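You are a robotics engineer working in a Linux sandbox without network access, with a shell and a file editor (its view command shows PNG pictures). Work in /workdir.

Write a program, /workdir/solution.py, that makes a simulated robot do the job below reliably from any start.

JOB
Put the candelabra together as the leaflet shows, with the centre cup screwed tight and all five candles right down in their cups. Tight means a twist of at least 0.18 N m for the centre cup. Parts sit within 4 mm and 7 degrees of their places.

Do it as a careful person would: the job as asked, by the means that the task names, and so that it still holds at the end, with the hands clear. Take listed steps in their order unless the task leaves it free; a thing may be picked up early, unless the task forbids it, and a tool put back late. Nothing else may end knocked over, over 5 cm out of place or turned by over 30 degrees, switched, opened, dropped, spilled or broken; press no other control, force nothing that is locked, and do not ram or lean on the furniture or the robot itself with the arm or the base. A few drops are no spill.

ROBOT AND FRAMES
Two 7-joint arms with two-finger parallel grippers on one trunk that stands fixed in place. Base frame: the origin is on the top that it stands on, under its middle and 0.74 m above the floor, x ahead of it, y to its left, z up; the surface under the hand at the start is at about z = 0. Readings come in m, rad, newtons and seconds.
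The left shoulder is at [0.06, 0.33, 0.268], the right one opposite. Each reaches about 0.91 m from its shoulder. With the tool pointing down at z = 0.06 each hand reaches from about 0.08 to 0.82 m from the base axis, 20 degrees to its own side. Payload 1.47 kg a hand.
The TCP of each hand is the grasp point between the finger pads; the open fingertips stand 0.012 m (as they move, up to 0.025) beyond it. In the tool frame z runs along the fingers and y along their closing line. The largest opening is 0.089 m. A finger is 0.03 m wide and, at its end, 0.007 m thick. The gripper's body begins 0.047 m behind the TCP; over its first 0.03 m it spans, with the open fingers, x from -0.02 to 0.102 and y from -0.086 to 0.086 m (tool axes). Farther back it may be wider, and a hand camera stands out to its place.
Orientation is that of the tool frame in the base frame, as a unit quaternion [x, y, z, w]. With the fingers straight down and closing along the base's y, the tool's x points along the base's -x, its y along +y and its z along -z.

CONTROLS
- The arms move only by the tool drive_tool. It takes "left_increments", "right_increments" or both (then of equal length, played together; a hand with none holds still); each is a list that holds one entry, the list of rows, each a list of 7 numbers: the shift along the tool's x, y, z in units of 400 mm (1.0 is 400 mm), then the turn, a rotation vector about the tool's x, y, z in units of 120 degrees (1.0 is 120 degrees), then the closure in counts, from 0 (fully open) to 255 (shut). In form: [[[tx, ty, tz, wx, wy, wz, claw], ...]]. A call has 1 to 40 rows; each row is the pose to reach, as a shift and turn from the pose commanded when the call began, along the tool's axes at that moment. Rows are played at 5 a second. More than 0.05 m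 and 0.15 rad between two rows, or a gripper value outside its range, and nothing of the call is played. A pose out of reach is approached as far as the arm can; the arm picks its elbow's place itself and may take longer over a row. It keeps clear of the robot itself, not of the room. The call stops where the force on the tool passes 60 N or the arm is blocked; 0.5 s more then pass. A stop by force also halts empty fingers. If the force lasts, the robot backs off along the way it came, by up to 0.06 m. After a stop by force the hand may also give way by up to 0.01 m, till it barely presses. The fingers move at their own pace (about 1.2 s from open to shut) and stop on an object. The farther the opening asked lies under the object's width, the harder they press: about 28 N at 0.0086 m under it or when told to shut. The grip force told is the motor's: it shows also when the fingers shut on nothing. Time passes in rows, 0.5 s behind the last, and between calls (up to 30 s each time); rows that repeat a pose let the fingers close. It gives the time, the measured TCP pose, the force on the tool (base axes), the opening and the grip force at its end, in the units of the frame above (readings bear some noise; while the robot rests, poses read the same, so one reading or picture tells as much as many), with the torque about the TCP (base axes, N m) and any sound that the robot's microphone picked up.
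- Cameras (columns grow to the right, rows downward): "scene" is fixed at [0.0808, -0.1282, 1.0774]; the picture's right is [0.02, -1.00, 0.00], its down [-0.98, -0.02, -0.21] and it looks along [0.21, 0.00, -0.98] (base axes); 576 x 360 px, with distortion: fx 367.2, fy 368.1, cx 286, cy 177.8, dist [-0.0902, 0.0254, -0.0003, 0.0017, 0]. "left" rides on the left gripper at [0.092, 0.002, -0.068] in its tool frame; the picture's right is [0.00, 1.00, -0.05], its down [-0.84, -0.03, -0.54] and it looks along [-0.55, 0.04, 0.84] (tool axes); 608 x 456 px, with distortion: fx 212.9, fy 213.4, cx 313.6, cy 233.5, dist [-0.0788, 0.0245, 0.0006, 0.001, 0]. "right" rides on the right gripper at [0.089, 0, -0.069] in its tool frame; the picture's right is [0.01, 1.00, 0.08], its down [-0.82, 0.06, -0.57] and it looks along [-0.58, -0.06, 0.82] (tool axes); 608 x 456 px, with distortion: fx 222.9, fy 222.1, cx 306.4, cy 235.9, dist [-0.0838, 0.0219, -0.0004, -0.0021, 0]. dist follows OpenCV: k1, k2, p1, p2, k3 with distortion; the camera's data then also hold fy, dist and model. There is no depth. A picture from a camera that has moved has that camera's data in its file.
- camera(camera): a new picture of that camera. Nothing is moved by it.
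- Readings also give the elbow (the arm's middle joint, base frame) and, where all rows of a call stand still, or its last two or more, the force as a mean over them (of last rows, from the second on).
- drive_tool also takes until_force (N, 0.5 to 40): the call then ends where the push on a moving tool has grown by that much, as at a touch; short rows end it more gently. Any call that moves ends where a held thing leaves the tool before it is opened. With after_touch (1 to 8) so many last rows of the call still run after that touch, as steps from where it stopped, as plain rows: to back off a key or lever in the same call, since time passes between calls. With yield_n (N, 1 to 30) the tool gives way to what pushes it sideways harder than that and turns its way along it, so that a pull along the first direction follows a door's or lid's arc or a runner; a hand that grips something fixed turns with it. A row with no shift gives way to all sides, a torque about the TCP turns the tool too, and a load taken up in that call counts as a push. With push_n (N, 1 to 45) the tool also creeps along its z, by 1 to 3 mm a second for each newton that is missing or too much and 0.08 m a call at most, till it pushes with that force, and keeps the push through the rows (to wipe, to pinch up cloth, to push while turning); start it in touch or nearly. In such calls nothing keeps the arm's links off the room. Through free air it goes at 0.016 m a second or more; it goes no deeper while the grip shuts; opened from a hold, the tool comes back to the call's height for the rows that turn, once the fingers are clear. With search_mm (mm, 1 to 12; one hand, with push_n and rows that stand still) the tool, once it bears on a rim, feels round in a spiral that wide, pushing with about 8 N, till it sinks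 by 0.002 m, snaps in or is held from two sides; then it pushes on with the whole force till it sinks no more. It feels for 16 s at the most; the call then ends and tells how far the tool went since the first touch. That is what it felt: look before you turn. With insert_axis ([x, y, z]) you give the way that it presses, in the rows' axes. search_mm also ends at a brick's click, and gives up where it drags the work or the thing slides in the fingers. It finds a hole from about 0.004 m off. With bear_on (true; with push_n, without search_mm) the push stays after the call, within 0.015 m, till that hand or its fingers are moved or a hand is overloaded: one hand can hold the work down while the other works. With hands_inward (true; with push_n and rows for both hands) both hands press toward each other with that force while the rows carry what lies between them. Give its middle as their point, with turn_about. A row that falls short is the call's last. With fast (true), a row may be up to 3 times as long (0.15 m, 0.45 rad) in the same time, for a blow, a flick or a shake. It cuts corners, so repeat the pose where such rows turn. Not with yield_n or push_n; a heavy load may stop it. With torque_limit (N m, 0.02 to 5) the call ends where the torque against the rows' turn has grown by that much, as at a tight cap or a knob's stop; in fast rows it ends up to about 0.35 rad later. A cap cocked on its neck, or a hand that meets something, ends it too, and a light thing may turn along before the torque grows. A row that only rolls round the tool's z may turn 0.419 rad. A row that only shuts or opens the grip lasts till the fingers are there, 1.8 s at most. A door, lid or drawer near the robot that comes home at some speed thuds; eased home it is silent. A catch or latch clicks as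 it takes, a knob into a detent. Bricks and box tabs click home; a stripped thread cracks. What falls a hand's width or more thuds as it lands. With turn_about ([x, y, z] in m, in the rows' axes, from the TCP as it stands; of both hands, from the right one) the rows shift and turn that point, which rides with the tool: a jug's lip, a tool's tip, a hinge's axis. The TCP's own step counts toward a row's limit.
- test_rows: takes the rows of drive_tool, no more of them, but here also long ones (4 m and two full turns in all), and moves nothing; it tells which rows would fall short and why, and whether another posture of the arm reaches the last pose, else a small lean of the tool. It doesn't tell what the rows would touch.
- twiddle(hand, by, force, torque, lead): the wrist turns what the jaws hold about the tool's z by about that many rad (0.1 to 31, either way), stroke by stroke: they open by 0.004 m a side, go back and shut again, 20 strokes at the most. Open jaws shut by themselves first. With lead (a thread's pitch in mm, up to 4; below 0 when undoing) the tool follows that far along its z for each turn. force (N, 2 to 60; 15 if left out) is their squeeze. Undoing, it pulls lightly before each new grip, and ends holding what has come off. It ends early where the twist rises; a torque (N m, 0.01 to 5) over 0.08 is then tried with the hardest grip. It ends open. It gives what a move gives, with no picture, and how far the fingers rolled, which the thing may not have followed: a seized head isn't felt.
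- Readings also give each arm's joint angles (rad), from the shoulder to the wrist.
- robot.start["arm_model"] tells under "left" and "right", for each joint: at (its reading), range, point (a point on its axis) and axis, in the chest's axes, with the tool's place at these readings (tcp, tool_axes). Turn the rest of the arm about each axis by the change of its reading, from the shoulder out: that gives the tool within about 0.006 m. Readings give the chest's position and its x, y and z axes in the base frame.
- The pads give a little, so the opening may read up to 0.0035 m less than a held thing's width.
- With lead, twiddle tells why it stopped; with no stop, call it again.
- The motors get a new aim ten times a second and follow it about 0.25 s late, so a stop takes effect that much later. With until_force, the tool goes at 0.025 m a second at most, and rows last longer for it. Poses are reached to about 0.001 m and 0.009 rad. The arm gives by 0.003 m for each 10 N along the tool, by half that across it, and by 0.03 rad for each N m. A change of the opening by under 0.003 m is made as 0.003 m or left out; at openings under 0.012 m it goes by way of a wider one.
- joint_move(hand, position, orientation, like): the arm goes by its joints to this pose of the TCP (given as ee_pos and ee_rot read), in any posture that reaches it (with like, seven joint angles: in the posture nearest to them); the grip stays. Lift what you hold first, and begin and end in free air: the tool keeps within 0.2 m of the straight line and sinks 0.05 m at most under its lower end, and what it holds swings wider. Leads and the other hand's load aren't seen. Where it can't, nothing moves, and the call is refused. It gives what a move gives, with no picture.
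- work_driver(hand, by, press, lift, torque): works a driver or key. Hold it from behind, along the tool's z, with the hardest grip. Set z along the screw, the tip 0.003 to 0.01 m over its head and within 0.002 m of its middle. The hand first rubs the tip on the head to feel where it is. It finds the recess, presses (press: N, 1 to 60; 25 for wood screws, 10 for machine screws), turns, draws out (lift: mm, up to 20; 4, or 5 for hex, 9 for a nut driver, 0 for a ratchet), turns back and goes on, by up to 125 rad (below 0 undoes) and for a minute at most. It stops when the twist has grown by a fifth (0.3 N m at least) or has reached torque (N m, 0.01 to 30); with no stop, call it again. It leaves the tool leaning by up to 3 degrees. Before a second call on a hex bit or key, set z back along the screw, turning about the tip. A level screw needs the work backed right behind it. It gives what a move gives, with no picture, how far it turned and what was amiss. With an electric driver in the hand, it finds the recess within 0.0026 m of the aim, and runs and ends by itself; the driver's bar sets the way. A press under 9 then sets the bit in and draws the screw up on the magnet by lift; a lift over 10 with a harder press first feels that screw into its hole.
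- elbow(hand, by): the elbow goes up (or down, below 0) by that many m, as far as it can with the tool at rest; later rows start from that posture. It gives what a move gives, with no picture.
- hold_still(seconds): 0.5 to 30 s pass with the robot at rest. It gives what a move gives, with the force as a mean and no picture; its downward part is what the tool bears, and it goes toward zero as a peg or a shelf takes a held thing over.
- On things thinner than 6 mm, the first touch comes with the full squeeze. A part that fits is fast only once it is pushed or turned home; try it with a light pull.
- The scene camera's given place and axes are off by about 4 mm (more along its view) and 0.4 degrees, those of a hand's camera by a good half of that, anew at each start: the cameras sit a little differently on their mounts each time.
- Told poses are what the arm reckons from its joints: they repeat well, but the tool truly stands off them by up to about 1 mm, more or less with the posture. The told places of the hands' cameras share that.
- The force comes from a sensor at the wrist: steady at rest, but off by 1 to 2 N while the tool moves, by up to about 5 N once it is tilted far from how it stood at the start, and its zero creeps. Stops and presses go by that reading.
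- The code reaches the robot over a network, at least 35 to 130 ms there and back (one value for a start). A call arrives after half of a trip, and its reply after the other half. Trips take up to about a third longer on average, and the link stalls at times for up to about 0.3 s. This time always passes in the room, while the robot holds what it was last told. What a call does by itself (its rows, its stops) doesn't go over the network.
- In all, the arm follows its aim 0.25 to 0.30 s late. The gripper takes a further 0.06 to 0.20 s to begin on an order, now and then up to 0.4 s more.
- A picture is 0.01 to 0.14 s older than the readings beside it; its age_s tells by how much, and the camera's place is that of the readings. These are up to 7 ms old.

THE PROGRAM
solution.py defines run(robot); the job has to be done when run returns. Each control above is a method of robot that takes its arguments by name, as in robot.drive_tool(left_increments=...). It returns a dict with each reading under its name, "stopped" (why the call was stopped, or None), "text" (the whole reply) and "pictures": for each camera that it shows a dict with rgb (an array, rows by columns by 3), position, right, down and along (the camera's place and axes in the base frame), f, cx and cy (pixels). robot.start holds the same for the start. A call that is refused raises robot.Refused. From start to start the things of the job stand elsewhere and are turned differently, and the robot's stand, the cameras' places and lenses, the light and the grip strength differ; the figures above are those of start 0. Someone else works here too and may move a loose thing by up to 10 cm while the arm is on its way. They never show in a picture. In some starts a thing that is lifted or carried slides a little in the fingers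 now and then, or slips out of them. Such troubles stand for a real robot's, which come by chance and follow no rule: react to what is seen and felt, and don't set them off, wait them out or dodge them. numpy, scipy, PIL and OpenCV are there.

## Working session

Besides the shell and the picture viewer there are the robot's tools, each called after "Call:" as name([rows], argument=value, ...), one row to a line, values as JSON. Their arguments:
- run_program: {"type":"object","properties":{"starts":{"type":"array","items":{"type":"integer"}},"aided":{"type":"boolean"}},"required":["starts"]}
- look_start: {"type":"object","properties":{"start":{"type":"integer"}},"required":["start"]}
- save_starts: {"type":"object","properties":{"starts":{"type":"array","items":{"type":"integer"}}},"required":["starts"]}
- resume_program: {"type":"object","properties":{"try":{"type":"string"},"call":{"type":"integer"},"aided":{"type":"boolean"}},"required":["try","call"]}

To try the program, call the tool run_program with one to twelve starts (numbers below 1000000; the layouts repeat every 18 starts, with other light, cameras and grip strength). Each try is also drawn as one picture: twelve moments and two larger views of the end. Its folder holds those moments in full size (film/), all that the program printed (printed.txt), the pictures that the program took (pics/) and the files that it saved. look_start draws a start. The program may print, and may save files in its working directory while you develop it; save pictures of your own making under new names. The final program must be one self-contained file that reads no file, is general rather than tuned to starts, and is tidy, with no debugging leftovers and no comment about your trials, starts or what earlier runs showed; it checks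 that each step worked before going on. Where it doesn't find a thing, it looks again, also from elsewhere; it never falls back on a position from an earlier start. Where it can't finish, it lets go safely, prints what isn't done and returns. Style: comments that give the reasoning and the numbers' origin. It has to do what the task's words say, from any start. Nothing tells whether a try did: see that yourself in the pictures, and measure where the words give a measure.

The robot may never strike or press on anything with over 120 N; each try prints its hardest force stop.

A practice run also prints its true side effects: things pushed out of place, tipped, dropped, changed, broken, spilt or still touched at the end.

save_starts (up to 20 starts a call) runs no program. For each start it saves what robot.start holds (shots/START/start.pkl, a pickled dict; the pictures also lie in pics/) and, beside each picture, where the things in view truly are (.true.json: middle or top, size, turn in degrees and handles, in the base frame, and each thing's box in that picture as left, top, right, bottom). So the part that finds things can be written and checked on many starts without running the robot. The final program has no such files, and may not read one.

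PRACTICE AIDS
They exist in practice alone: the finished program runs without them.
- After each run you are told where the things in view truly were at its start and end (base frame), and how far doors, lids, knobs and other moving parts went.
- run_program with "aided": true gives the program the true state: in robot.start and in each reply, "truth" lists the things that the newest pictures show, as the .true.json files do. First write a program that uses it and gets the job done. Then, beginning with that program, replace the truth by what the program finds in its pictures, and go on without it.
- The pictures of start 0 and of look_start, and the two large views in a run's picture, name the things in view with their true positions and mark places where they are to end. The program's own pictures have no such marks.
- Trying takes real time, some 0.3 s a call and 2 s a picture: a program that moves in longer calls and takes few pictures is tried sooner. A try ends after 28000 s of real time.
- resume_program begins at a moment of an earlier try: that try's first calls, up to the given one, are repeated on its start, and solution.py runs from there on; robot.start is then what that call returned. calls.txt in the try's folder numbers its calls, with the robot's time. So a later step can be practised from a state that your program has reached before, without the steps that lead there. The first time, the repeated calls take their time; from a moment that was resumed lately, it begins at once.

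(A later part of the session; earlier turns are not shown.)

View /workdir/view/scenes0.png

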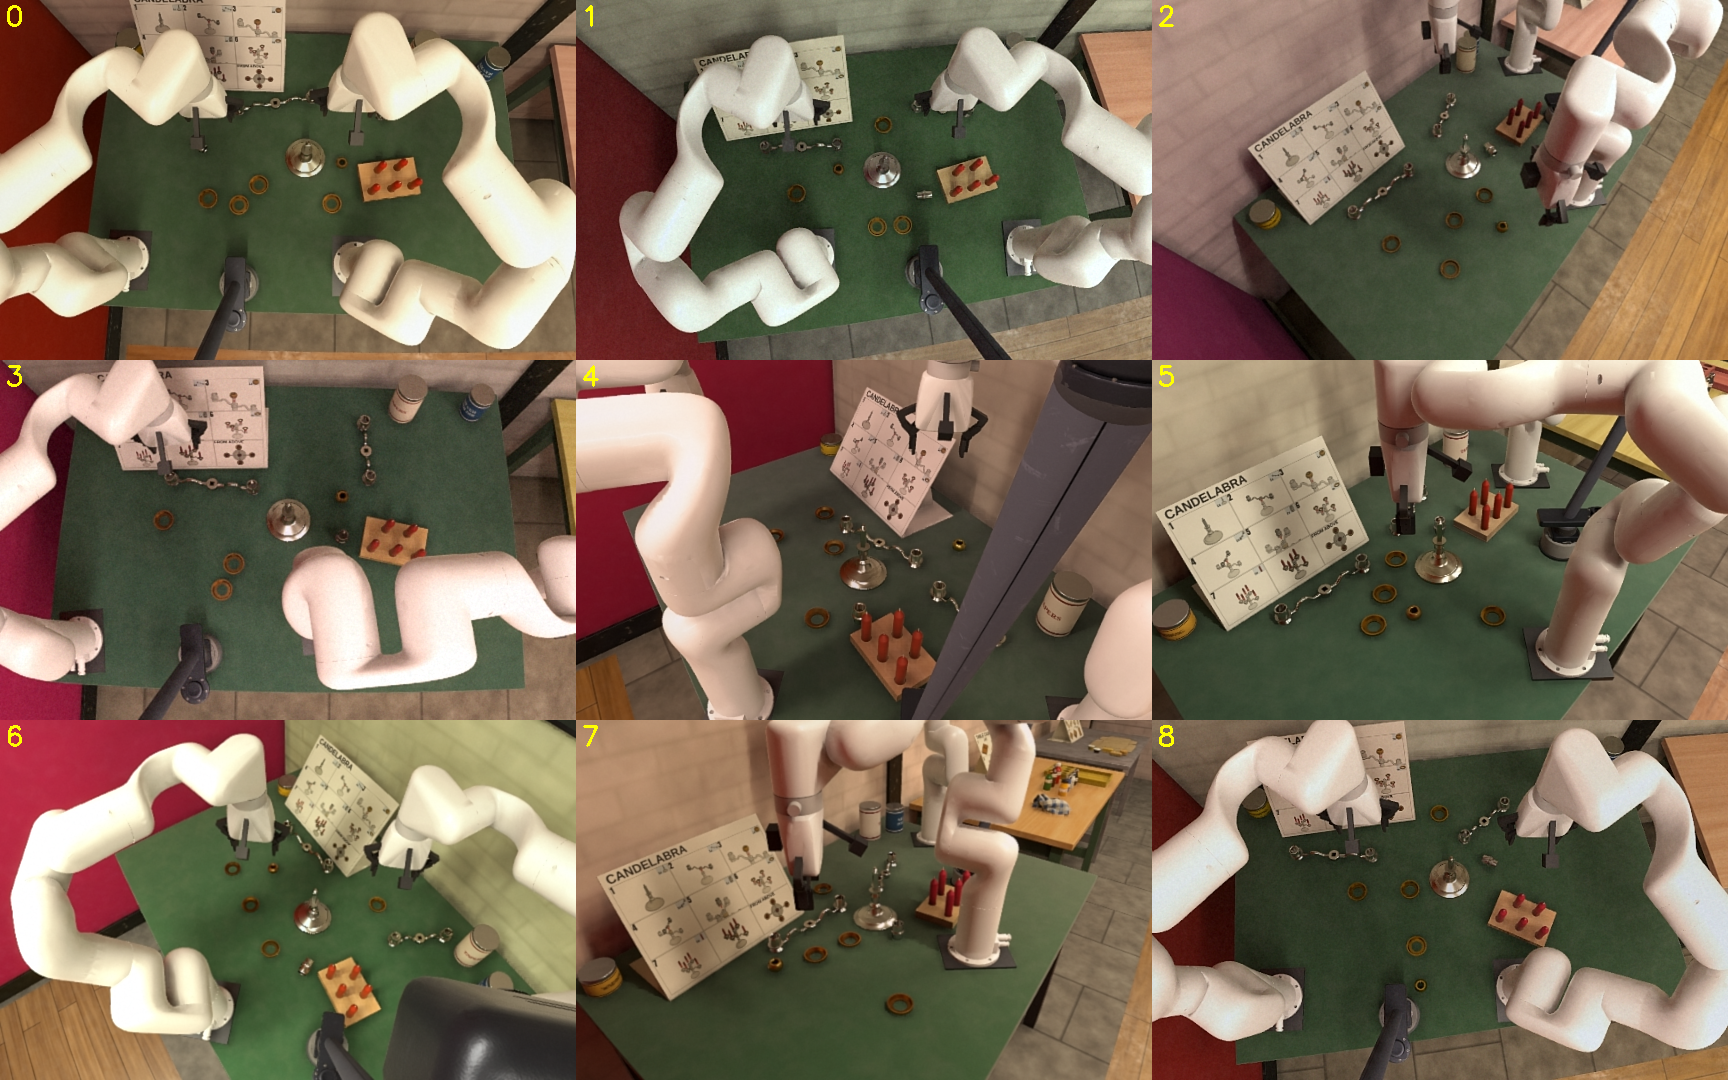

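View /workdir/view/scenes1.png

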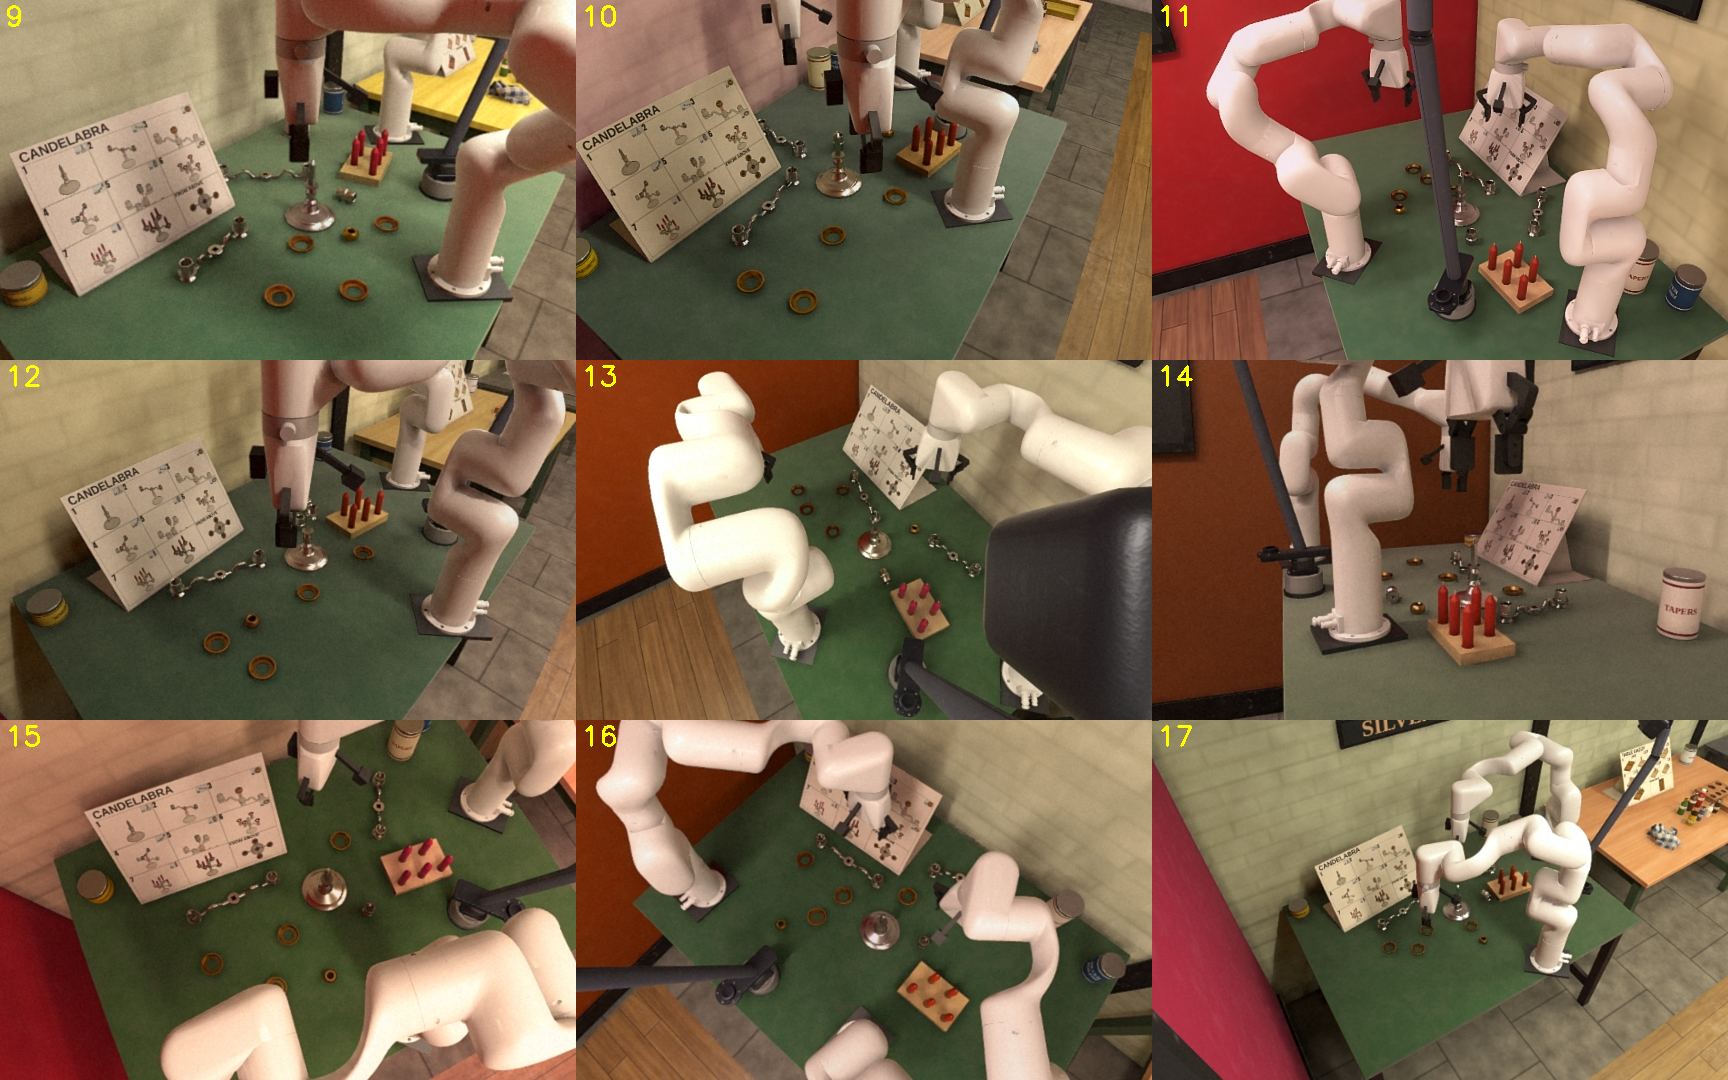

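```bash
cd /workdir; python3 -c "
import json
for s in range(20):
    seen={}
    for c in ['scene','left','right']:
        for t in json.load(open(f'shots/{s}/pics/000_{c}.true.json'))['things']:
            seen[(t['name'],tuple(t['centre']))]=t
    print('START',s)
    for k,t in sorted(seen.items()):
        if 'candle' in t['name'] and 'block' not in t['name'] and s>1: 
            continue
        print('  ',t['name'],t['centre'],t['size'],t['yaw'],t['tilt'],t['foot_top_z'], {a:b for a,b in t.items() if a not in ('name','centre','size','yaw','tilt','foot_top_z','box')} or '')
    print('  ',[(t['name'],t['size'],t['tilt']) for k,t in sorted(seen.items()) if t['name'].endswith('candle')][:1], sum(t['name'].endswith('candle') for t in seen.values()))
"
```

```text
START 0
   candelabra foot [0.37, -0.183, 0.08] [0.12, 0.12, 0.161] -91.0 0 [0.0, 0.161] 
   candle holder block [0.307, -0.431, 0.012] [0.17, 0.11, 0.024] -81.0 0 [0.0, 0.024] 
   centre cup [0.399, 0.139, 0.016] [0.034, 0.034, 0.046] -124.0 90 [-0.001, 0.034] 
   drip pan [0.223, 0.01, 0.005] [0.056, 0.056, 0.011] 157.0 0 [0.0, 0.011] 
   drip pan [0.232, -0.263, 0.005] [0.056, 0.056, 0.011] 28.0 0 [0.0, 0.011] 
   drip pan [0.24, 0.102, 0.005] [0.056, 0.056, 0.011] -178.0 0 [0.0, 0.011] 
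   drip pan [0.284, -0.046, 0.005] [0.056, 0.056, 0.011] 91.0 0 [0.0, 0.011] 
   leaflet [0.684, 0.095, 0.132] [0.42, 0.193, 0.265] -91.0 0 [0.0, 0.265] 
   long branch [0.542, -0.089, 0.021] [0.268, 0.038, 0.042] -79.0 0 [0.0, 0.042] 
   red candle [0.269, -0.376, 0.054] [0.021, 0.021, 0.1] -132.0 0 [0.004, 0.104] 
   red candle [0.278, -0.436, 0.054] [0.021, 0.021, 0.1] -47.0 0 [0.004, 0.104] 
   red candle [0.287, -0.495, 0.054] [0.021, 0.021, 0.1] -4.0 0 [0.004, 0.104] 
   red candle [0.333, -0.397, 0.054] [0.021, 0.021, 0.1] -71.0 0 [0.004, 0.104] 
   red candle [0.342, -0.456, 0.054] [0.021, 0.021, 0.1] -164.0 0 [0.004, 0.104] 
   short branch [0.596, -0.434, 0.021] [0.208, 0.038, 0.042] 168.0 0 [0.0, 0.042] 
   spacer bead [0.355, -0.292, 0.011] [0.037, 0.037, 0.022] 14.0 0 [0.0, 0.022] 
   [('red candle', [0.021, 0.021, 0.1], 0)] 5
START 1
   candelabra foot [0.321, 0.108, 0.071] [0.12, 0.12, 0.161] -84.0 0 [-0.009, 0.152] 
   candle holder block [0.277, -0.16, 0.003] [0.17, 0.11, 0.024] -75.0 0 [-0.009, 0.015] 
   centre cup [0.232, -0.018, 0.007] [0.034, 0.034, 0.046] -87.0 90 [-0.01, 0.025] 
   drip pan [0.141, 0.132, -0.004] [0.056, 0.056, 0.011] 13.0 0 [-0.009, 0.002] 
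   drip pan [0.143, 0.053, -0.004] [0.056, 0.056, 0.011] -86.0 0 [-0.009, 0.002] 
   drip pan [0.255, 0.38, -0.004] [0.056, 0.056, 0.011] -89.0 0 [-0.009, 0.002] 
   drip pan [0.473, 0.095, -0.004] [0.056, 0.056, 0.011] -18.0 0 [-0.009, 0.002] 
   leaflet [0.561, 0.416, 0.123] [0.42, 0.193, 0.265] -83.0 0 [-0.009, 0.256] 
   long branch [0.406, 0.362, 0.012] [0.268, 0.038, 0.042] 90.0 0 [-0.009, 0.033] 
   red candle [0.233, -0.109, 0.045] [0.021, 0.021, 0.1] 75.0 0 [-0.005, 0.095] 
   red candle [0.248, -0.167, 0.045] [0.021, 0.021, 0.1] 12.0 0 [-0.005, 0.095] 
   red candle [0.263, -0.225, 0.045] [0.021, 0.021, 0.1] -95.0 0 [-0.005, 0.095] 
   red candle [0.299, -0.123, 0.045] [0.021, 0.021, 0.1] -119.0 0 [-0.005, 0.095] 
   red candle [0.314, -0.181, 0.045] [0.021, 0.021, 0.1] 124.0 0 [-0.005, 0.095] 
   short branch [0.521, -0.105, 0.012] [0.208, 0.038, 0.042] 83.0 0 [-0.009, 0.033] 
   spacer bead [0.327, 0.246, 0.002] [0.037, 0.037, 0.022] -15.0 0 [-0.009, 0.013] 
   [('red candle', [0.021, 0.021, 0.1], 0)] 5
START 2
   candelabra foot [0.411, 0.167, 0.077] [0.12, 0.12, 0.161] -166.0 0 [-0.004, 0.157] 
   candle holder block [0.165, 0.024, 0.008] [0.17, 0.11, 0.024] -138.0 0 [-0.004, 0.02] 
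   centre cup [0.305, 0.127, 0.013] [0.034, 0.034, 0.046] 112.0 90 [-0.004, 0.03] 
   drip pan [0.365, 0.301, 0.001] [0.056, 0.056, 0.011] -35.0 0 [-0.004, 0.007] 
   drip pan [0.478, 0.375, 0.001] [0.056, 0.056, 0.011] -128.0 0 [-0.004, 0.007] 
   drip pan [0.517, 0.525, 0.001] [0.056, 0.056, 0.011] -81.0 0 [-0.004, 0.007] 
   drip pan [0.678, 0.423, 0.001] [0.056, 0.056, 0.011] -50.0 0 [-0.004, 0.007] 
   long branch [0.692, 0.24, 0.017] [0.268, 0.038, 0.042] 36.0 0 [-0.004, 0.038] 
   short branch [0.438, -0.061, 0.017] [0.208, 0.038, 0.042] -117.0 0 [-0.004, 0.038] 
   spacer bead [0.339, 0.421, 0.007] [0.037, 0.037, 0.022] 84.0 0 [-0.004, 0.018] 
   [('red candle', [0.021, 0.021, 0.1], 0)] 5
START 3
   candelabra foot [0.334, -0.261, 0.08] [0.12, 0.12, 0.161] -151.0 0 [-0.001, 0.16] 
   candle holder block [0.24, -0.537, 0.011] [0.17, 0.11, 0.024] -108.0 0 [-0.001, 0.023] 
   centre cup [0.268, -0.398, 0.022] [0.034, 0.034, 0.046] -101.0 0 [-0.001, 0.045] 
   drip pan [0.161, -0.067, 0.004] [0.056, 0.056, 0.011] -29.0 0 [-0.001, 0.01] 
   drip pan [0.176, -0.284, 0.004] [0.056, 0.056, 0.011] 102.0 0 [-0.001, 0.01] 
   drip pan [0.227, -0.104, 0.004] [0.056, 0.056, 0.011] -137.0 0 [-0.001, 0.01] 
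   drip pan [0.368, 0.081, 0.004] [0.056, 0.056, 0.011] -125.0 0 [-0.001, 0.01] 
   leaflet [0.608, -0.018, 0.131] [0.42, 0.193, 0.265] -96.0 0 [-0.001, 0.264] 
   long branch [0.458, -0.06, 0.02] [0.268, 0.038, 0.042] -103.0 0 [-0.001, 0.041] 
   short branch [0.513, -0.501, 0.02] [0.208, 0.038, 0.042] -3.0 0 [-0.001, 0.041] 
   spacer bead [0.384, -0.415, 0.01] [0.037, 0.037, 0.022] -106.0 0 [-0.001, 0.021] 
   [('red candle', [0.021, 0.021, 0.1], 0)] 5
START 4
   candelabra foot [0.437, 0.132, 0.08] [0.12, 0.12, 0.161] -97.0 0 [-0.001, 0.161] 
   candle holder block [0.2, 0.042, 0.011] [0.17, 0.11, 0.024] -141.0 0 [-0.001, 0.023] 
   centre cup [0.29, 0.125, 0.022] [0.034, 0.034, 0.046] -122.0 0 [-0.001, 0.045] 
   drip pan [0.279, 0.221, 0.005] [0.056, 0.056, 0.011] -86.0 0 [-0.001, 0.01] 
   drip pan [0.519, 0.22, 0.005] [0.056, 0.056, 0.011] 72.0 0 [-0.001, 0.01] 
   drip pan [0.548, 0.396, 0.005] [0.056, 0.056, 0.011] -3.0 0 [-0.001, 0.01] 
   drip pan [0.667, 0.272, 0.005] [0.056, 0.056, 0.011] -52.0 0 [-0.001, 0.01] 
   long branch [0.546, 0.1, 0.02] [0.268, 0.038, 0.042] 59.0 0 [-0.001, 0.041] 
   short branch [0.322, -0.117, 0.02] [0.208, 0.038, 0.042] -133.0 0 [-0.001, 0.041] 
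   spacer bead [0.562, -0.118, 0.01] [0.037, 0.037, 0.022] 119.0 0 [-0.001, 0.021] 
   wax taper tin [0.326, -0.322, 0.065] [0.082, 0.082, 0.132] -156.0 0 [-0.001, 0.131] 
   [('red candle', [0.021, 0.021, 0.1], 0)] 5
START 5
   candelabra foot [0.325, 0.072, 0.074] [0.12, 0.12, 0.161] -91.0 0 [-0.006, 0.155] 
   candle holder block [0.184, -0.12, 0.006] [0.17, 0.11, 0.024] -128.0 0 [-0.006, 0.018] 
   centre cup [0.319, -0.063, 0.017] [0.034, 0.034, 0.046] -112.0 0 [-0.006, 0.04] 
   drip pan [0.204, 0.233, -0.001] [0.056, 0.056, 0.011] -156.0 0 [-0.006, 0.005] 
   drip pan [0.433, 0.049, -0.001] [0.056, 0.056, 0.011] 130.0 0 [-0.006, 0.005] 
   drip pan [0.455, 0.165, -0.001] [0.056, 0.056, 0.011] 88.0 0 [-0.006, 0.005] 
   drip pan [0.474, 0.256, -0.001] [0.056, 0.056, 0.011] -135.0 0 [-0.006, 0.005] 
   leaflet [0.725, 0.056, 0.126] [0.42, 0.193, 0.265] -135.0 0 [-0.006, 0.259] 
   long branch [0.599, 0.157, 0.015] [0.268, 0.038, 0.042] 44.0 0 [-0.006, 0.036] 
   short branch [0.403, -0.141, 0.015] [0.208, 0.038, 0.042] 67.0 0 [-0.006, 0.036] 
   spacer bead [0.385, 0.225, 0.005] [0.037, 0.037, 0.022] 91.0 0 [-0.006, 0.016] 
   [('red candle', [0.021, 0.021, 0.1], 0)] 5
START 6
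   candelabra foot [0.393, 0.087, 0.072] [0.12, 0.12, 0.161] -105.0 0 [-0.009, 0.153] 
   candle holder block [0.164, -0.043, 0.003] [0.17, 0.11, 0.024] -147.0 0 [-0.009, 0.015] 
   centre cup [0.218, 0.086, 0.008] [0.034, 0.034, 0.046] 158.0 90 [-0.009, 0.026] 
   drip pan [0.263, 0.199, -0.003] [0.056, 0.056, 0.011] 70.0 0 [-0.009, 0.002] 
   drip pan [0.405, 0.291, -0.003] [0.056, 0.056, 0.011] 85.0 0 [-0.009, 0.002] 
   drip pan [0.468, -0.119, -0.003] [0.056, 0.056, 0.011] -167.0 0 [-0.009, 0.002] 
   drip pan [0.539, 0.384, -0.003] [0.056, 0.056, 0.011] -92.0 0 [-0.009, 0.002] 
   long branch [0.67, 0.14, 0.012] [0.268, 0.038, 0.042] -133.0 0 [-0.009, 0.033] 
   short branch [0.363, -0.254, 0.012] [0.208, 0.038, 0.042] 103.0 0 [-0.009, 0.033] 
   spacer bead [0.558, 0.243, 0.002] [0.037, 0.037, 0.022] -90.0 0 [-0.009, 0.013] 
   wax taper tin [0.332, -0.41, 0.057] [0.082, 0.082, 0.132] -104.0 0 [-0.009, 0.123] 
   [('red candle', [0.021, 0.021, 0.1], 0)] 5
START 7
   candelabra foot [0.298, 0.182, 0.076] [0.12, 0.12, 0.161] -162.0 0 [-0.005, 0.156] 
   centre cup [0.243, 0.265, 0.018] [0.034, 0.034, 0.046] -94.0 0 [-0.005, 0.041] 
   drip pan [0.255, 0.501, 0.0] [0.056, 0.056, 0.011] 136.0 0 [-0.005, 0.006] 
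   drip pan [0.365, 0.281, 0.0] [0.056, 0.056, 0.011] -56.0 0 [-0.005, 0.006] 
   drip pan [0.447, 0.338, 0.0] [0.056, 0.056, 0.011] -128.0 0 [-0.005, 0.006] 
   drip pan [0.453, 0.031, 0.0] [0.056, 0.056, 0.011] 152.0 0 [-0.005, 0.006] 
   leaflet [0.702, 0.256, 0.128] [0.42, 0.193, 0.265] -128.0 0 [-0.005, 0.26] 
   long branch [0.473, 0.219, 0.016] [0.268, 0.038, 0.042] -132.0 0 [-0.005, 0.037] 
   short branch [0.258, -0.051, 0.016] [0.208, 0.038, 0.042] 71.0 0 [-0.005, 0.037] 
   spacer bead [0.538, 0.377, 0.006] [0.037, 0.037, 0.022] 32.0 0 [-0.005, 0.017] 
   [('red candle', [0.021, 0.021, 0.1], 0)] 5
START 8
   candelabra foot [0.387, -0.156, 0.076] [0.12, 0.12, 0.161] -135.0 0 [-0.005, 0.157] 
   candle holder block [0.253, -0.357, 0.007] [0.17, 0.11, 0.024] -117.0 0 [-0.005, 0.019] 
   centre cup [0.433, -0.279, 0.012] [0.034, 0.034, 0.046] 59.0 90 [-0.005, 0.03] 
   drip pan [0.188, -0.052, 0.001] [0.056, 0.056, 0.011] 19.0 0 [-0.005, 0.006] 
   drip pan [0.358, -0.038, 0.001] [0.056, 0.056, 0.011] -116.0 0 [-0.005, 0.006] 
   drip pan [0.358, 0.117, 0.001] [0.056, 0.056, 0.011] -112.0 0 [-0.005, 0.006] 
   drip pan [0.607, -0.137, 0.001] [0.056, 0.056, 0.011] -104.0 0 [-0.005, 0.006] 
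   leaflet [0.666, 0.158, 0.128] [0.42, 0.193, 0.265] -84.0 0 [-0.005, 0.261] 
   long branch [0.477, 0.19, 0.016] [0.268, 0.038, 0.042] -95.0 0 [-0.005, 0.037] 
   short branch [0.571, -0.275, 0.016] [0.208, 0.038, 0.042] 130.0 0 [-0.005, 0.037] 
   spacer bead [0.077, -0.06, 0.006] [0.037, 0.037, 0.022] 62.0 0 [-0.005, 0.017] 
   [('red candle', [0.021, 0.021, 0.1], 0)] 5
START 9
   candelabra foot [0.353, 0.121, 0.075] [0.12, 0.12, 0.161] -119.0 0 [-0.006, 0.155] 
   candle holder block [0.179, -0.113, 0.006] [0.17, 0.11, 0.024] -114.0 0 [-0.006, 0.018] 
   centre cup [0.258, 0.046, 0.011] [0.034, 0.034, 0.046] 146.0 90 [-0.006, 0.028] 
   drip pan [0.175, 0.156, -0.001] [0.056, 0.056, 0.011] -162.0 0 [-0.006, 0.005] 
   drip pan [0.28, 0.368, -0.001] [0.056, 0.056, 0.011] -171.0 0 [-0.006, 0.005] 
   drip pan [0.377, 0.227, -0.001] [0.056, 0.056, 0.011] -124.0 0 [-0.006, 0.005] 
   drip pan [0.425, 0.382, -0.001] [0.056, 0.056, 0.011] -42.0 0 [-0.006, 0.005] 
   long branch [0.466, -0.055, 0.015] [0.268, 0.038, 0.042] 2.0 0 [-0.006, 0.036] 
   short branch [0.562, 0.256, 0.015] [0.208, 0.038, 0.042] 56.0 0 [-0.006, 0.036] 
   spacer bead [0.265, 0.199, 0.005] [0.037, 0.037, 0.022] -25.0 0 [-0.006, 0.016] 
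   wax taper tin [0.372, -0.335, 0.06] [0.082, 0.082, 0.132] -170.0 0 [-0.006, 0.126] 
   [('red candle', [0.021, 0.021, 0.1], 0)] 5
START 10
   candelabra foot [0.368, 0.195, 0.077] [0.12, 0.12, 0.161] -113.0 0 [-0.004, 0.158] 
   centre cup [0.347, 0.038, 0.019] [0.034, 0.034, 0.046] -131.0 0 [-0.004, 0.042] 
   drip pan [0.235, 0.275, 0.002] [0.056, 0.056, 0.011] 73.0 0 [-0.004, 0.007] 
   drip pan [0.405, 0.382, 0.002] [0.056, 0.056, 0.011] -155.0 0 [-0.004, 0.007] 
   drip pan [0.485, 0.548, 0.002] [0.056, 0.056, 0.011] 114.0 0 [-0.004, 0.007] 
   drip pan [0.59, 0.483, 0.002] [0.056, 0.056, 0.011] 71.0 0 [-0.004, 0.007] 
   leaflet [0.732, 0.184, 0.129] [0.42, 0.193, 0.265] -136.0 0 [-0.004, 0.262] 
   long branch [0.55, 0.266, 0.017] [0.268, 0.038, 0.042] -124.0 0 [-0.004, 0.038] 
   short branch [0.512, -0.011, 0.017] [0.208, 0.038, 0.042] 129.0 0 [-0.004, 0.038] 
   spacer bead [0.195, 0.0, 0.007] [0.037, 0.037, 0.022] -54.0 0 [-0.004, 0.018] 
   [('red candle', [0.021, 0.021, 0.1], 0)] 5
START 11
   candelabra foot [0.335, 0.094, 0.079] [0.12, 0.12, 0.161] -102.0 0 [-0.002, 0.159] 
   centre cup [0.225, 0.026, 0.021] [0.034, 0.034, 0.046] -106.0 0 [-0.002, 0.044] 
   drip pan [0.353, 0.307, 0.003] [0.056, 0.056, 0.011] -149.0 0 [-0.002, 0.009] 
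   drip pan [0.435, 0.149, 0.003] [0.056, 0.056, 0.011] 130.0 0 [-0.002, 0.009] 
   drip pan [0.467, 0.252, 0.003] [0.056, 0.056, 0.011] 84.0 0 [-0.002, 0.009] 
   drip pan [0.508, 0.323, 0.003] [0.056, 0.056, 0.011] -35.0 0 [-0.002, 0.009] 
   leaflet [0.7, 0.026, 0.131] [0.42, 0.193, 0.265] -134.0 0 [-0.002, 0.263] 
   long branch [0.538, 0.135, 0.019] [0.268, 0.038, 0.042] -123.0 0 [-0.002, 0.04] 
   short branch [0.41, -0.132, 0.019] [0.208, 0.038, 0.042] -178.0 0 [-0.002, 0.04] 
   spacer bead [0.284, 0.275, 0.009] [0.037, 0.037, 0.022] -78.0 0 [-0.002, 0.02] 
   [('red candle', [0.021, 0.021, 0.1], 0)] 5
START 12
   candelabra foot [0.406, 0.147, 0.077] [0.12, 0.12, 0.161] -70.0 0 [-0.003, 0.158] 
   candle holder block [0.253, -0.047, 0.009] [0.17, 0.11, 0.024] -137.0 0 [-0.003, 0.021] 
   centre cup [0.43, 0.011, 0.02] [0.034, 0.034, 0.046] -134.0 0 [-0.003, 0.043] 
   drip pan [0.245, 0.12, 0.002] [0.056, 0.056, 0.011] 137.0 0 [-0.003, 0.008] 
   drip pan [0.396, 0.289, 0.002] [0.056, 0.056, 0.011] 19.0 0 [-0.003, 0.008] 
   drip pan [0.482, 0.513, 0.002] [0.056, 0.056, 0.011] -172.0 0 [-0.003, 0.008] 
   drip pan [0.589, 0.46, 0.002] [0.056, 0.056, 0.011] 114.0 0 [-0.003, 0.008] 
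   long branch [0.626, 0.25, 0.018] [0.268, 0.038, 0.042] -146.0 0 [-0.003, 0.039] 
   short branch [0.415, -0.139, 0.018] [0.208, 0.038, 0.042] -76.0 0 [-0.003, 0.039] 
   spacer bead [0.521, 0.395, 0.008] [0.037, 0.037, 0.022] 9.0 0 [-0.003, 0.019] 
   wax taper tin [0.454, -0.362, 0.063] [0.082, 0.082, 0.132] -82.0 0 [-0.003, 0.129] 
   [('red candle', [0.021, 0.021, 0.1], 0)] 5
START 13
   candelabra foot [0.403, 0.166, 0.077] [0.12, 0.12, 0.161] -166.0 0 [-0.004, 0.158] 
   candle holder block [0.194, -0.012, 0.008] [0.17, 0.11, 0.024] -143.0 0 [-0.004, 0.02] 
   centre cup [0.282, 0.11, 0.013] [0.034, 0.034, 0.046] -148.0 90 [-0.004, 0.03] 
   drip pan [0.426, 0.324, 0.002] [0.056, 0.056, 0.011] 111.0 0 [-0.004, 0.007] 
   drip pan [0.506, 0.448, 0.002] [0.056, 0.056, 0.011] -82.0 0 [-0.004, 0.007] 
   drip pan [0.593, 0.514, 0.002] [0.056, 0.056, 0.011] 43.0 0 [-0.004, 0.007] 
   drip pan [0.63, 0.336, 0.002] [0.056, 0.056, 0.011] 123.0 0 [-0.004, 0.007] 
   leaflet [0.795, 0.182, 0.129] [0.42, 0.193, 0.265] -135.0 0 [-0.004, 0.262] 
   long branch [0.607, 0.245, 0.017] [0.268, 0.038, 0.042] -148.0 0 [-0.004, 0.038] 
   short branch [0.407, -0.109, 0.017] [0.208, 0.038, 0.042] -122.0 0 [-0.004, 0.038] 
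   spacer bead [0.493, 0.035, 0.007] [0.037, 0.037, 0.022] 17.0 0 [-0.004, 0.018] 
   [('red candle', [0.021, 0.021, 0.1], 0)] 5
START 14
   candelabra foot [0.369, -0.259, 0.071] [0.12, 0.12, 0.161] -67.0 0 [-0.01, 0.151] 
   centre cup [0.191, -0.162, 0.007] [0.034, 0.034, 0.046] 73.0 90 [-0.01, 0.024] 
   drip pan [0.232, 0.029, -0.004] [0.056, 0.056, 0.011] -65.0 0 [-0.01, 0.001] 
   drip pan [0.379, 0.143, -0.004] [0.056, 0.056, 0.011] 90.0 0 [-0.01, 0.001] 
   drip pan [0.397, -0.063, -0.004] [0.056, 0.056, 0.011] 129.0 0 [-0.01, 0.001] 
   drip pan [0.495, -0.249, -0.004] [0.056, 0.056, 0.011] 151.0 0 [-0.01, 0.001] 
   leaflet [0.699, -0.035, 0.123] [0.42, 0.193, 0.265] -95.0 0 [-0.01, 0.255] 
   long branch [0.474, -0.023, 0.011] [0.268, 0.038, 0.042] 75.0 0 [-0.01, 0.032] 
   short branch [0.454, -0.392, 0.011] [0.208, 0.038, 0.042] -175.0 0 [-0.01, 0.032] 
   spacer bead [0.215, -0.269, 0.001] [0.037, 0.037, 0.022] -16.0 0 [-0.01, 0.012] 
   wadding tin [0.696, 0.292, 0.016] [0.082, 0.082, 0.052] -58.0 0 [-0.01, 0.042] 
   [('red candle', [0.021, 0.021, 0.1], 0)] 5
START 15
   candelabra foot [0.375, 0.105, 0.072] [0.12, 0.12, 0.161] -120.0 0 [-0.009, 0.152] 
   candle holder block [0.172, -0.056, 0.003] [0.17, 0.11, 0.024] -136.0 0 [-0.009, 0.015] 
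   centre cup [0.246, 0.115, 0.014] [0.034, 0.034, 0.046] -109.0 0 [-0.009, 0.037] 
   drip pan [0.384, 0.396, -0.003] [0.056, 0.056, 0.011] 111.0 0 [-0.009, 0.002] 
   drip pan [0.39, -0.044, -0.003] [0.056, 0.056, 0.011] 8.0 0 [-0.009, 0.002] 
   drip pan [0.412, 0.258, -0.003] [0.056, 0.056, 0.011] -40.0 0 [-0.009, 0.002] 
   drip pan [0.559, 0.407, -0.003] [0.056, 0.056, 0.011] -20.0 0 [-0.009, 0.002] 
   leaflet [0.728, 0.128, 0.124] [0.42, 0.193, 0.265] -135.0 0 [-0.009, 0.256] 
   long branch [0.585, 0.228, 0.012] [0.268, 0.038, 0.042] -129.0 0 [-0.009, 0.033] 
   short branch [0.331, -0.186, 0.012] [0.208, 0.038, 0.042] 111.0 0 [-0.009, 0.033] 
   spacer bead [0.271, 0.312, 0.002] [0.037, 0.037, 0.022] -80.0 0 [-0.009, 0.013] 
   [('red candle', [0.021, 0.021, 0.1], 0)] 5
START 16
   candelabra foot [0.339, -0.154, 0.073] [0.12, 0.12, 0.161] -35.0 0 [-0.008, 0.154] 
   candle holder block [0.299, -0.393, 0.004] [0.17, 0.11, 0.024] -87.0 0 [-0.008, 0.016] 
   centre cup [0.394, -0.273, 0.015] [0.034, 0.034, 0.046] -112.0 0 [-0.008, 0.038] 
   drip pan [0.237, 0.012, -0.002] [0.056, 0.056, 0.011] -37.0 0 [-0.008, 0.003] 
   drip pan [0.341, 0.002, -0.002] [0.056, 0.056, 0.011] 99.0 0 [-0.008, 0.003] 
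   drip pan [0.345, 0.179, -0.002] [0.056, 0.056, 0.011] -158.0 0 [-0.008, 0.003] 
   drip pan [0.477, -0.143, -0.002] [0.056, 0.056, 0.011] -8.0 0 [-0.008, 0.003] 
   leaflet [0.589, 0.142, 0.125] [0.42, 0.193, 0.265] -84.0 0 [-0.008, 0.258] 
   long branch [0.436, 0.071, 0.013] [0.268, 0.038, 0.042] -84.0 0 [-0.008, 0.034] 
   short branch [0.639, -0.224, 0.013] [0.208, 0.038, 0.042] -62.0 0 [-0.008, 0.034] 
   spacer bead [0.145, 0.071, 0.003] [0.037, 0.037, 0.022] -62.0 0 [-0.008, 0.014] 
   [('red candle', [0.021, 0.021, 0.1], 0)] 5
START 17
   candelabra foot [0.445, 0.13, 0.072] [0.12, 0.12, 0.161] -85.0 0 [-0.008, 0.153] 
   candle holder block [0.233, -0.049, 0.004] [0.17, 0.11, 0.024] -144.0 0 [-0.008, 0.016] 
   centre cup [0.33, 0.028, 0.009] [0.034, 0.034, 0.046] 139.0 90 [-0.009, 0.026] 
   drip pan [0.372, 0.21, -0.003] [0.056, 0.056, 0.011] -117.0 0 [-0.008, 0.003] 
   drip pan [0.548, 0.264, -0.003] [0.056, 0.056, 0.011] 94.0 0 [-0.008, 0.003] 
   drip pan [0.565, 0.366, -0.003] [0.056, 0.056, 0.011] 16.0 0 [-0.008, 0.003] 
   drip pan [0.68, 0.379, -0.003] [0.056, 0.056, 0.011] 43.0 0 [-0.008, 0.003] 
   leaflet [0.821, 0.111, 0.124] [0.42, 0.193, 0.265] -130.0 0 [-0.008, 0.257] 
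   long branch [0.671, 0.184, 0.013] [0.268, 0.038, 0.042] -125.0 0 [-0.008, 0.034] 
   short branch [0.399, -0.106, 0.013] [0.208, 0.038, 0.042] -151.0 0 [-0.008, 0.034] 
   spacer bead [0.313, 0.277, 0.003] [0.037, 0.037, 0.022] 80.0 0 [-0.008, 0.014] 
   [('red candle', [0.021, 0.021, 0.1], 0)] 5
START 18
   candelabra foot [0.37, -0.183, 0.08] [0.12, 0.12, 0.161] -91.0 0 [0.0, 0.161] 
   candle holder block [0.307, -0.431, 0.012] [0.17, 0.11, 0.024] -81.0 0 [0.0, 0.024] 
   centre cup [0.399, 0.139, 0.016] [0.034, 0.034, 0.046] -124.0 90 [-0.001, 0.034] 
   drip pan [0.223, 0.01, 0.005] [0.056, 0.056, 0.011] 157.0 0 [0.0, 0.011] 
   drip pan [0.232, -0.263, 0.005] [0.056, 0.056, 0.011] 28.0 0 [0.0, 0.011] 
   drip pan [0.24, 0.102, 0.005] [0.056, 0.056, 0.011] -178.0 0 [0.0, 0.011] 
   drip pan [0.284, -0.046, 0.005] [0.056, 0.056, 0.011] 91.0 0 [0.0, 0.011] 
   leaflet [0.684, 0.095, 0.132] [0.42, 0.193, 0.265] -91.0 0 [0.0, 0.265] 
   long branch [0.542, -0.089, 0.021] [0.268, 0.038, 0.042] -79.0 0 [0.0, 0.042] 
   short branch [0.596, -0.434, 0.021] [0.208, 0.038, 0.042] 168.0 0 [0.0, 0.042] 
   spacer bead [0.355, -0.292, 0.011] [0.037, 0.037, 0.022] 14.0 0 [0.0, 0.022] 
   [('red candle', [0.021, 0.021, 0.1], 0)] 5
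START 19
   candelabra foot [0.321, 0.108, 0.071] [0.12, 0.12, 0.161] -84.0 0 [-0.009, 0.152] 
   candle holder block [0.277, -0.16, 0.003] [0.17, 0.11, 0.024] -75.0 0 [-0.009, 0.015] 
   centre cup [0.232, -0.018, 0.007] [0.034, 0.034, 0.046] -87.0 90 [-0.01, 0.025] 
   drip pan [0.141, 0.132, -0.004] [0.056, 0.056, 0.011] 13.0 0 [-0.009, 0.002] 
   drip pan [0.143, 0.053, -0.004] [0.056, 0.056, 0.011] -86.0 0 [-0.009, 0.002] 
   drip pan [0.255, 0.38, -0.004] [0.056, 0.056, 0.011] -89.0 0 [-0.009, 0.002] 
   drip pan [0.473, 0.095, -0.004] [0.056, 0.056, 0.011] -18.0 0 [-0.009, 0.002] 
   leaflet [0.561, 0.416, 0.123] [0.42, 0.193, 0.265] -83.0 0 [-0.009, 0.256] 
   long branch [0.406, 0.362, 0.012] [0.268, 0.038, 0.042] 90.0 0 [-0.009, 0.033] 
   short branch [0.521, -0.105, 0.012] [0.208, 0.038, 0.042] 83.0 0 [-0.009, 0.033] 
   spacer bead [0.327, 0.246, 0.002] [0.037, 0.037, 0.022] -15.0 0 [-0.009, 0.013] 
   [('red candle', [0.021, 0.021, 0.1], 0)] 5
```

```bash
cd /workdir; python3 -c "
import pickle,cv2,numpy as np
ims=[]
for s,(x0,y0,x1,y1) in [(9,(0,80,240,305)),(5,(0,65,240,290)),(7,(10,80,250,305)),(15,(70,10,310,235))]:
    d=pickle.load(open(f'shots/{s}/start.pkl','rb'))
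    im=np.array(d['pictures']['scene']['rgb'])[y0:y1,x0:x1,::-1].copy()
    ims.append(cv2.resize(im,None,fx=3.5,fy=3.5,interpolation=cv2.INTER_CUBIC))
cv2.imwrite('view/leaf.png',np.vstack([np.hstack(ims[:2]),np.hstack(ims[2:])]))
for s in range(20):
    d=pickle.load(open(f'shots/{s}/start.pkl','rb'))
    p=d['pictures']
    print(s,d['left_ee_pos'],d['right_ee_pos'],p['scene']['position'],p['scene']['f'],[ (p[c]['f'],p[c]['rgb'].shape[:2], np.round(p[c]['position']-d[c+'_ee_pos'],3).tolist(), p[c]['along'].round(2).tolist()) for c in ('left','right')], d['arm_model']['left']['point'][0])
"
```

```text
0 [0.3884, 0.0508, 0.2955] [0.3866, -0.2549, 0.3481] [ 0.0808 -0.1282  1.0774] 367.2 [(212.9, (456, 608), [-0.092, 0.003, 0.068], [0.54, 0.04, -0.84]), (222.9, (456, 608), [-0.089, 0.0, 0.067], [0.58, -0.06, -0.82])] [0.06, 0.33, 0.0]
1 [0.367, 0.3322, 0.3223] [0.3906, -0.0288, 0.3006] [0.0331 0.2058 1.1005] 362.5 [(243.8, (456, 608), [-0.09, 0.0, 0.065], [0.53, 0.06, -0.85]), (246.9, (456, 608), [-0.083, -0.001, 0.064], [0.52, -0.07, -0.85])] [0.06, 0.33, 0.0]
2 [0.3435, 0.5229, 0.3561] [0.4624, 0.0206, 0.3326] [0.5972 0.8257 0.949 ] 335.1 [(232.6, (456, 608), [-0.093, 0.006, 0.066], [0.52, -0.07, -0.85]), (254.0, (456, 608), [-0.085, 0.005, 0.064], [0.5, 0.01, -0.87])] [0.06, 0.33, 0.0]
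3 [0.4627, -0.0213, 0.2677] [0.068, -0.7303, 0.287] [ 0.025  -0.2343  1.1154] 421.7 [(256.0, (456, 608), [-0.093, 0.002, 0.068], [0.55, 0.01, -0.83]), (265.8, (456, 608), [-0.083, 0.003, 0.066], [0.51, -0.01, -0.86])] [0.06, 0.33, 0.0]
4 [0.4355, 0.4959, 0.3509] [0.4629, -0.014, 0.3525] [-0.2855  0.0621  0.7475] 405.7 [(245.8, (456, 608), [-0.084, -0.003, 0.066], [0.59, 0.05, -0.81]), (248.0, (456, 608), [-0.089, 0.001, 0.064], [0.58, -0.04, -0.82])] [0.06, 0.33, 0.0]
5 [0.3889, 0.2511, 0.3291] [0.3876, -0.0513, 0.3188] [0.3561 0.8563 0.8226] 447.3 [(331.0, (456, 608), [-0.088, 0.001, 0.065], [0.56, -0.07, -0.83]), (232.5, (456, 608), [-0.086, -0.005, 0.068], [0.52, 0.06, -0.85])] [0.06, 0.33, 0.0]
6 [0.3927, 0.2448, 0.3072] [0.3797, -0.096, 0.2923] [-0.1285  0.0777  0.9327] 335.2 [(223.7, (456, 608), [-0.089, -0.002, 0.069], [0.48, -0.02, -0.88]), (235.4, (456, 608), [-0.091, 0.004, 0.063], [0.52, -0.03, -0.85])] [0.06, 0.33, 0.0]
7 [0.4269, 0.4782, 0.2775] [0.4628, 0.0006, 0.3359] [0.3304 1.0876 0.652 ] 405.8 [(260.5, (456, 608), [-0.093, -0.005, 0.068], [0.46, -0.0, -0.89]), (295.1, (456, 608), [-0.09, 0.001, 0.064], [0.48, -0.04, -0.88])] [0.06, 0.33, 0.0]
8 [0.3891, 0.0451, 0.3374] [0.3379, -0.3166, 0.3542] [-0.0318 -0.0901  1.0807] 386.4 [(262.8, (456, 608), [-0.087, -0.004, 0.071], [0.5, 0.06, -0.86]), (209.7, (456, 608), [-0.09, -0.001, 0.065], [0.5, 0.01, -0.87])] [0.06, 0.33, 0.0]
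9 [0.3929, 0.3152, 0.2967] [0.3769, -0.107, 0.3462] [0.4169 0.9923 0.6356] 447.3 [(213.4, (456, 608), [-0.087, 0.005, 0.07], [0.49, 0.02, -0.87]), (277.1, (456, 608), [-0.086, -0.005, 0.067], [0.58, 0.03, -0.82])] [0.06, 0.33, 0.0]
10 [0.3635, 0.529, 0.3571] [0.4617, 0.0323, 0.298] [0.4613 1.0447 0.7364] 432.4 [(306.2, (456, 608), [-0.089, 0.002, 0.064], [0.45, 0.06, -0.89]), (210.2, (456, 608), [-0.086, -0.004, 0.067], [0.56, -0.06, -0.83])] [0.06, 0.33, 0.0]
11 [0.3481, 0.3049, 0.3477] [0.4626, 0.0077, 0.2816] [-0.6979 -0.2235  0.897 ] 456.3 [(230.4, (456, 608), [-0.086, 0.003, 0.071], [0.53, 0.05, -0.85]), (294.8, (456, 608), [-0.088, -0.0, 0.066], [0.54, 0.05, -0.84])] [0.06, 0.33, 0.0]
12 [0.4373, 0.4641, 0.3357] [0.4627, -0.0095, 0.34] [0.409  0.9506 0.669 ] 376.7 [(234.0, (456, 608), [-0.082, 0.002, 0.065], [0.51, -0.03, -0.86]), (270.9, (456, 608), [-0.088, 0.005, 0.065], [0.5, 0.02, -0.86])] [0.06, 0.33, 0.0]
13 [0.3751, 0.5194, 0.2994] [0.4622, 0.0268, 0.307] [-0.1613  0.0828  0.9047] 300.1 [(253.9, (456, 608), [-0.091, -0.003, 0.069], [0.49, -0.02, -0.87]), (237.7, (456, 608), [-0.093, -0.003, 0.065], [0.48, 0.07, -0.87])] [0.06, 0.33, 0.0]
14 [0.4617, 0.0252, 0.25] [0.1031, -0.7282, 0.3493] [-0.1569 -1.1546  0.3628] 438.5 [(260.8, (456, 608), [-0.091, 0.005, 0.066], [0.46, -0.06, -0.89]), (285.8, (456, 608), [-0.089, 0.001, 0.066], [0.52, -0.04, -0.86])] [0.06, 0.33, 0.0]
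15 [0.3855, 0.5262, 0.3273] [0.463, -0.0091, 0.3023] [0.3002 0.4378 1.0619] 418.6 [(270.8, (456, 608), [-0.087, -0.004, 0.07], [0.57, 0.03, -0.82]), (264.5, (456, 608), [-0.092, 0.006, 0.066], [0.5, 0.02, -0.86])] [0.06, 0.33, 0.0]
16 [0.4622, 0.0195, 0.261] [0.4245, -0.2997, 0.2487] [ 0.0723 -0.299   1.074 ] 371.7 [(251.9, (456, 608), [-0.095, 0.003, 0.071], [0.58, 0.01, -0.81]), (265.1, (456, 608), [-0.087, 0.002, 0.064], [0.57, -0.05, -0.82])] [0.06, 0.33, 0.0]
17 [0.5075, 0.3953, 0.263] [0.4619, 0.0063, 0.2551] [0.2872 1.3621 1.3776] 429.9 [(251.7, (456, 608), [-0.088, 0.001, 0.066], [0.54, -0.02, -0.84]), (205.9, (456, 608), [-0.088, 0.003, 0.063], [0.45, 0.05, -0.89])] [0.06, 0.33, 0.0]
18 [0.3904, 0.0333, 0.2951] [0.41, -0.3419, 0.2764] [-0.0926 -0.0134  0.792 ] 266.0 [(232.0, (456, 608), [-0.086, 0.002, 0.064], [0.51, 0.07, -0.86]), (218.3, (456, 608), [-0.088, 0.005, 0.067], [0.47, -0.05, -0.88])] [0.06, 0.33, 0.0]
19 [0.4444, 0.296, 0.2517] [0.4619, -0.0276, 0.3276] [0.0347 0.1251 1.1042] 379.4 [(250.0, (456, 608), [-0.091, -0.001, 0.064], [0.53, -0.04, -0.85]), (228.9, (456, 608), [-0.091, -0.004, 0.062], [0.57, -0.0, -0.82])] [0.06, 0.33, 0.0]
```

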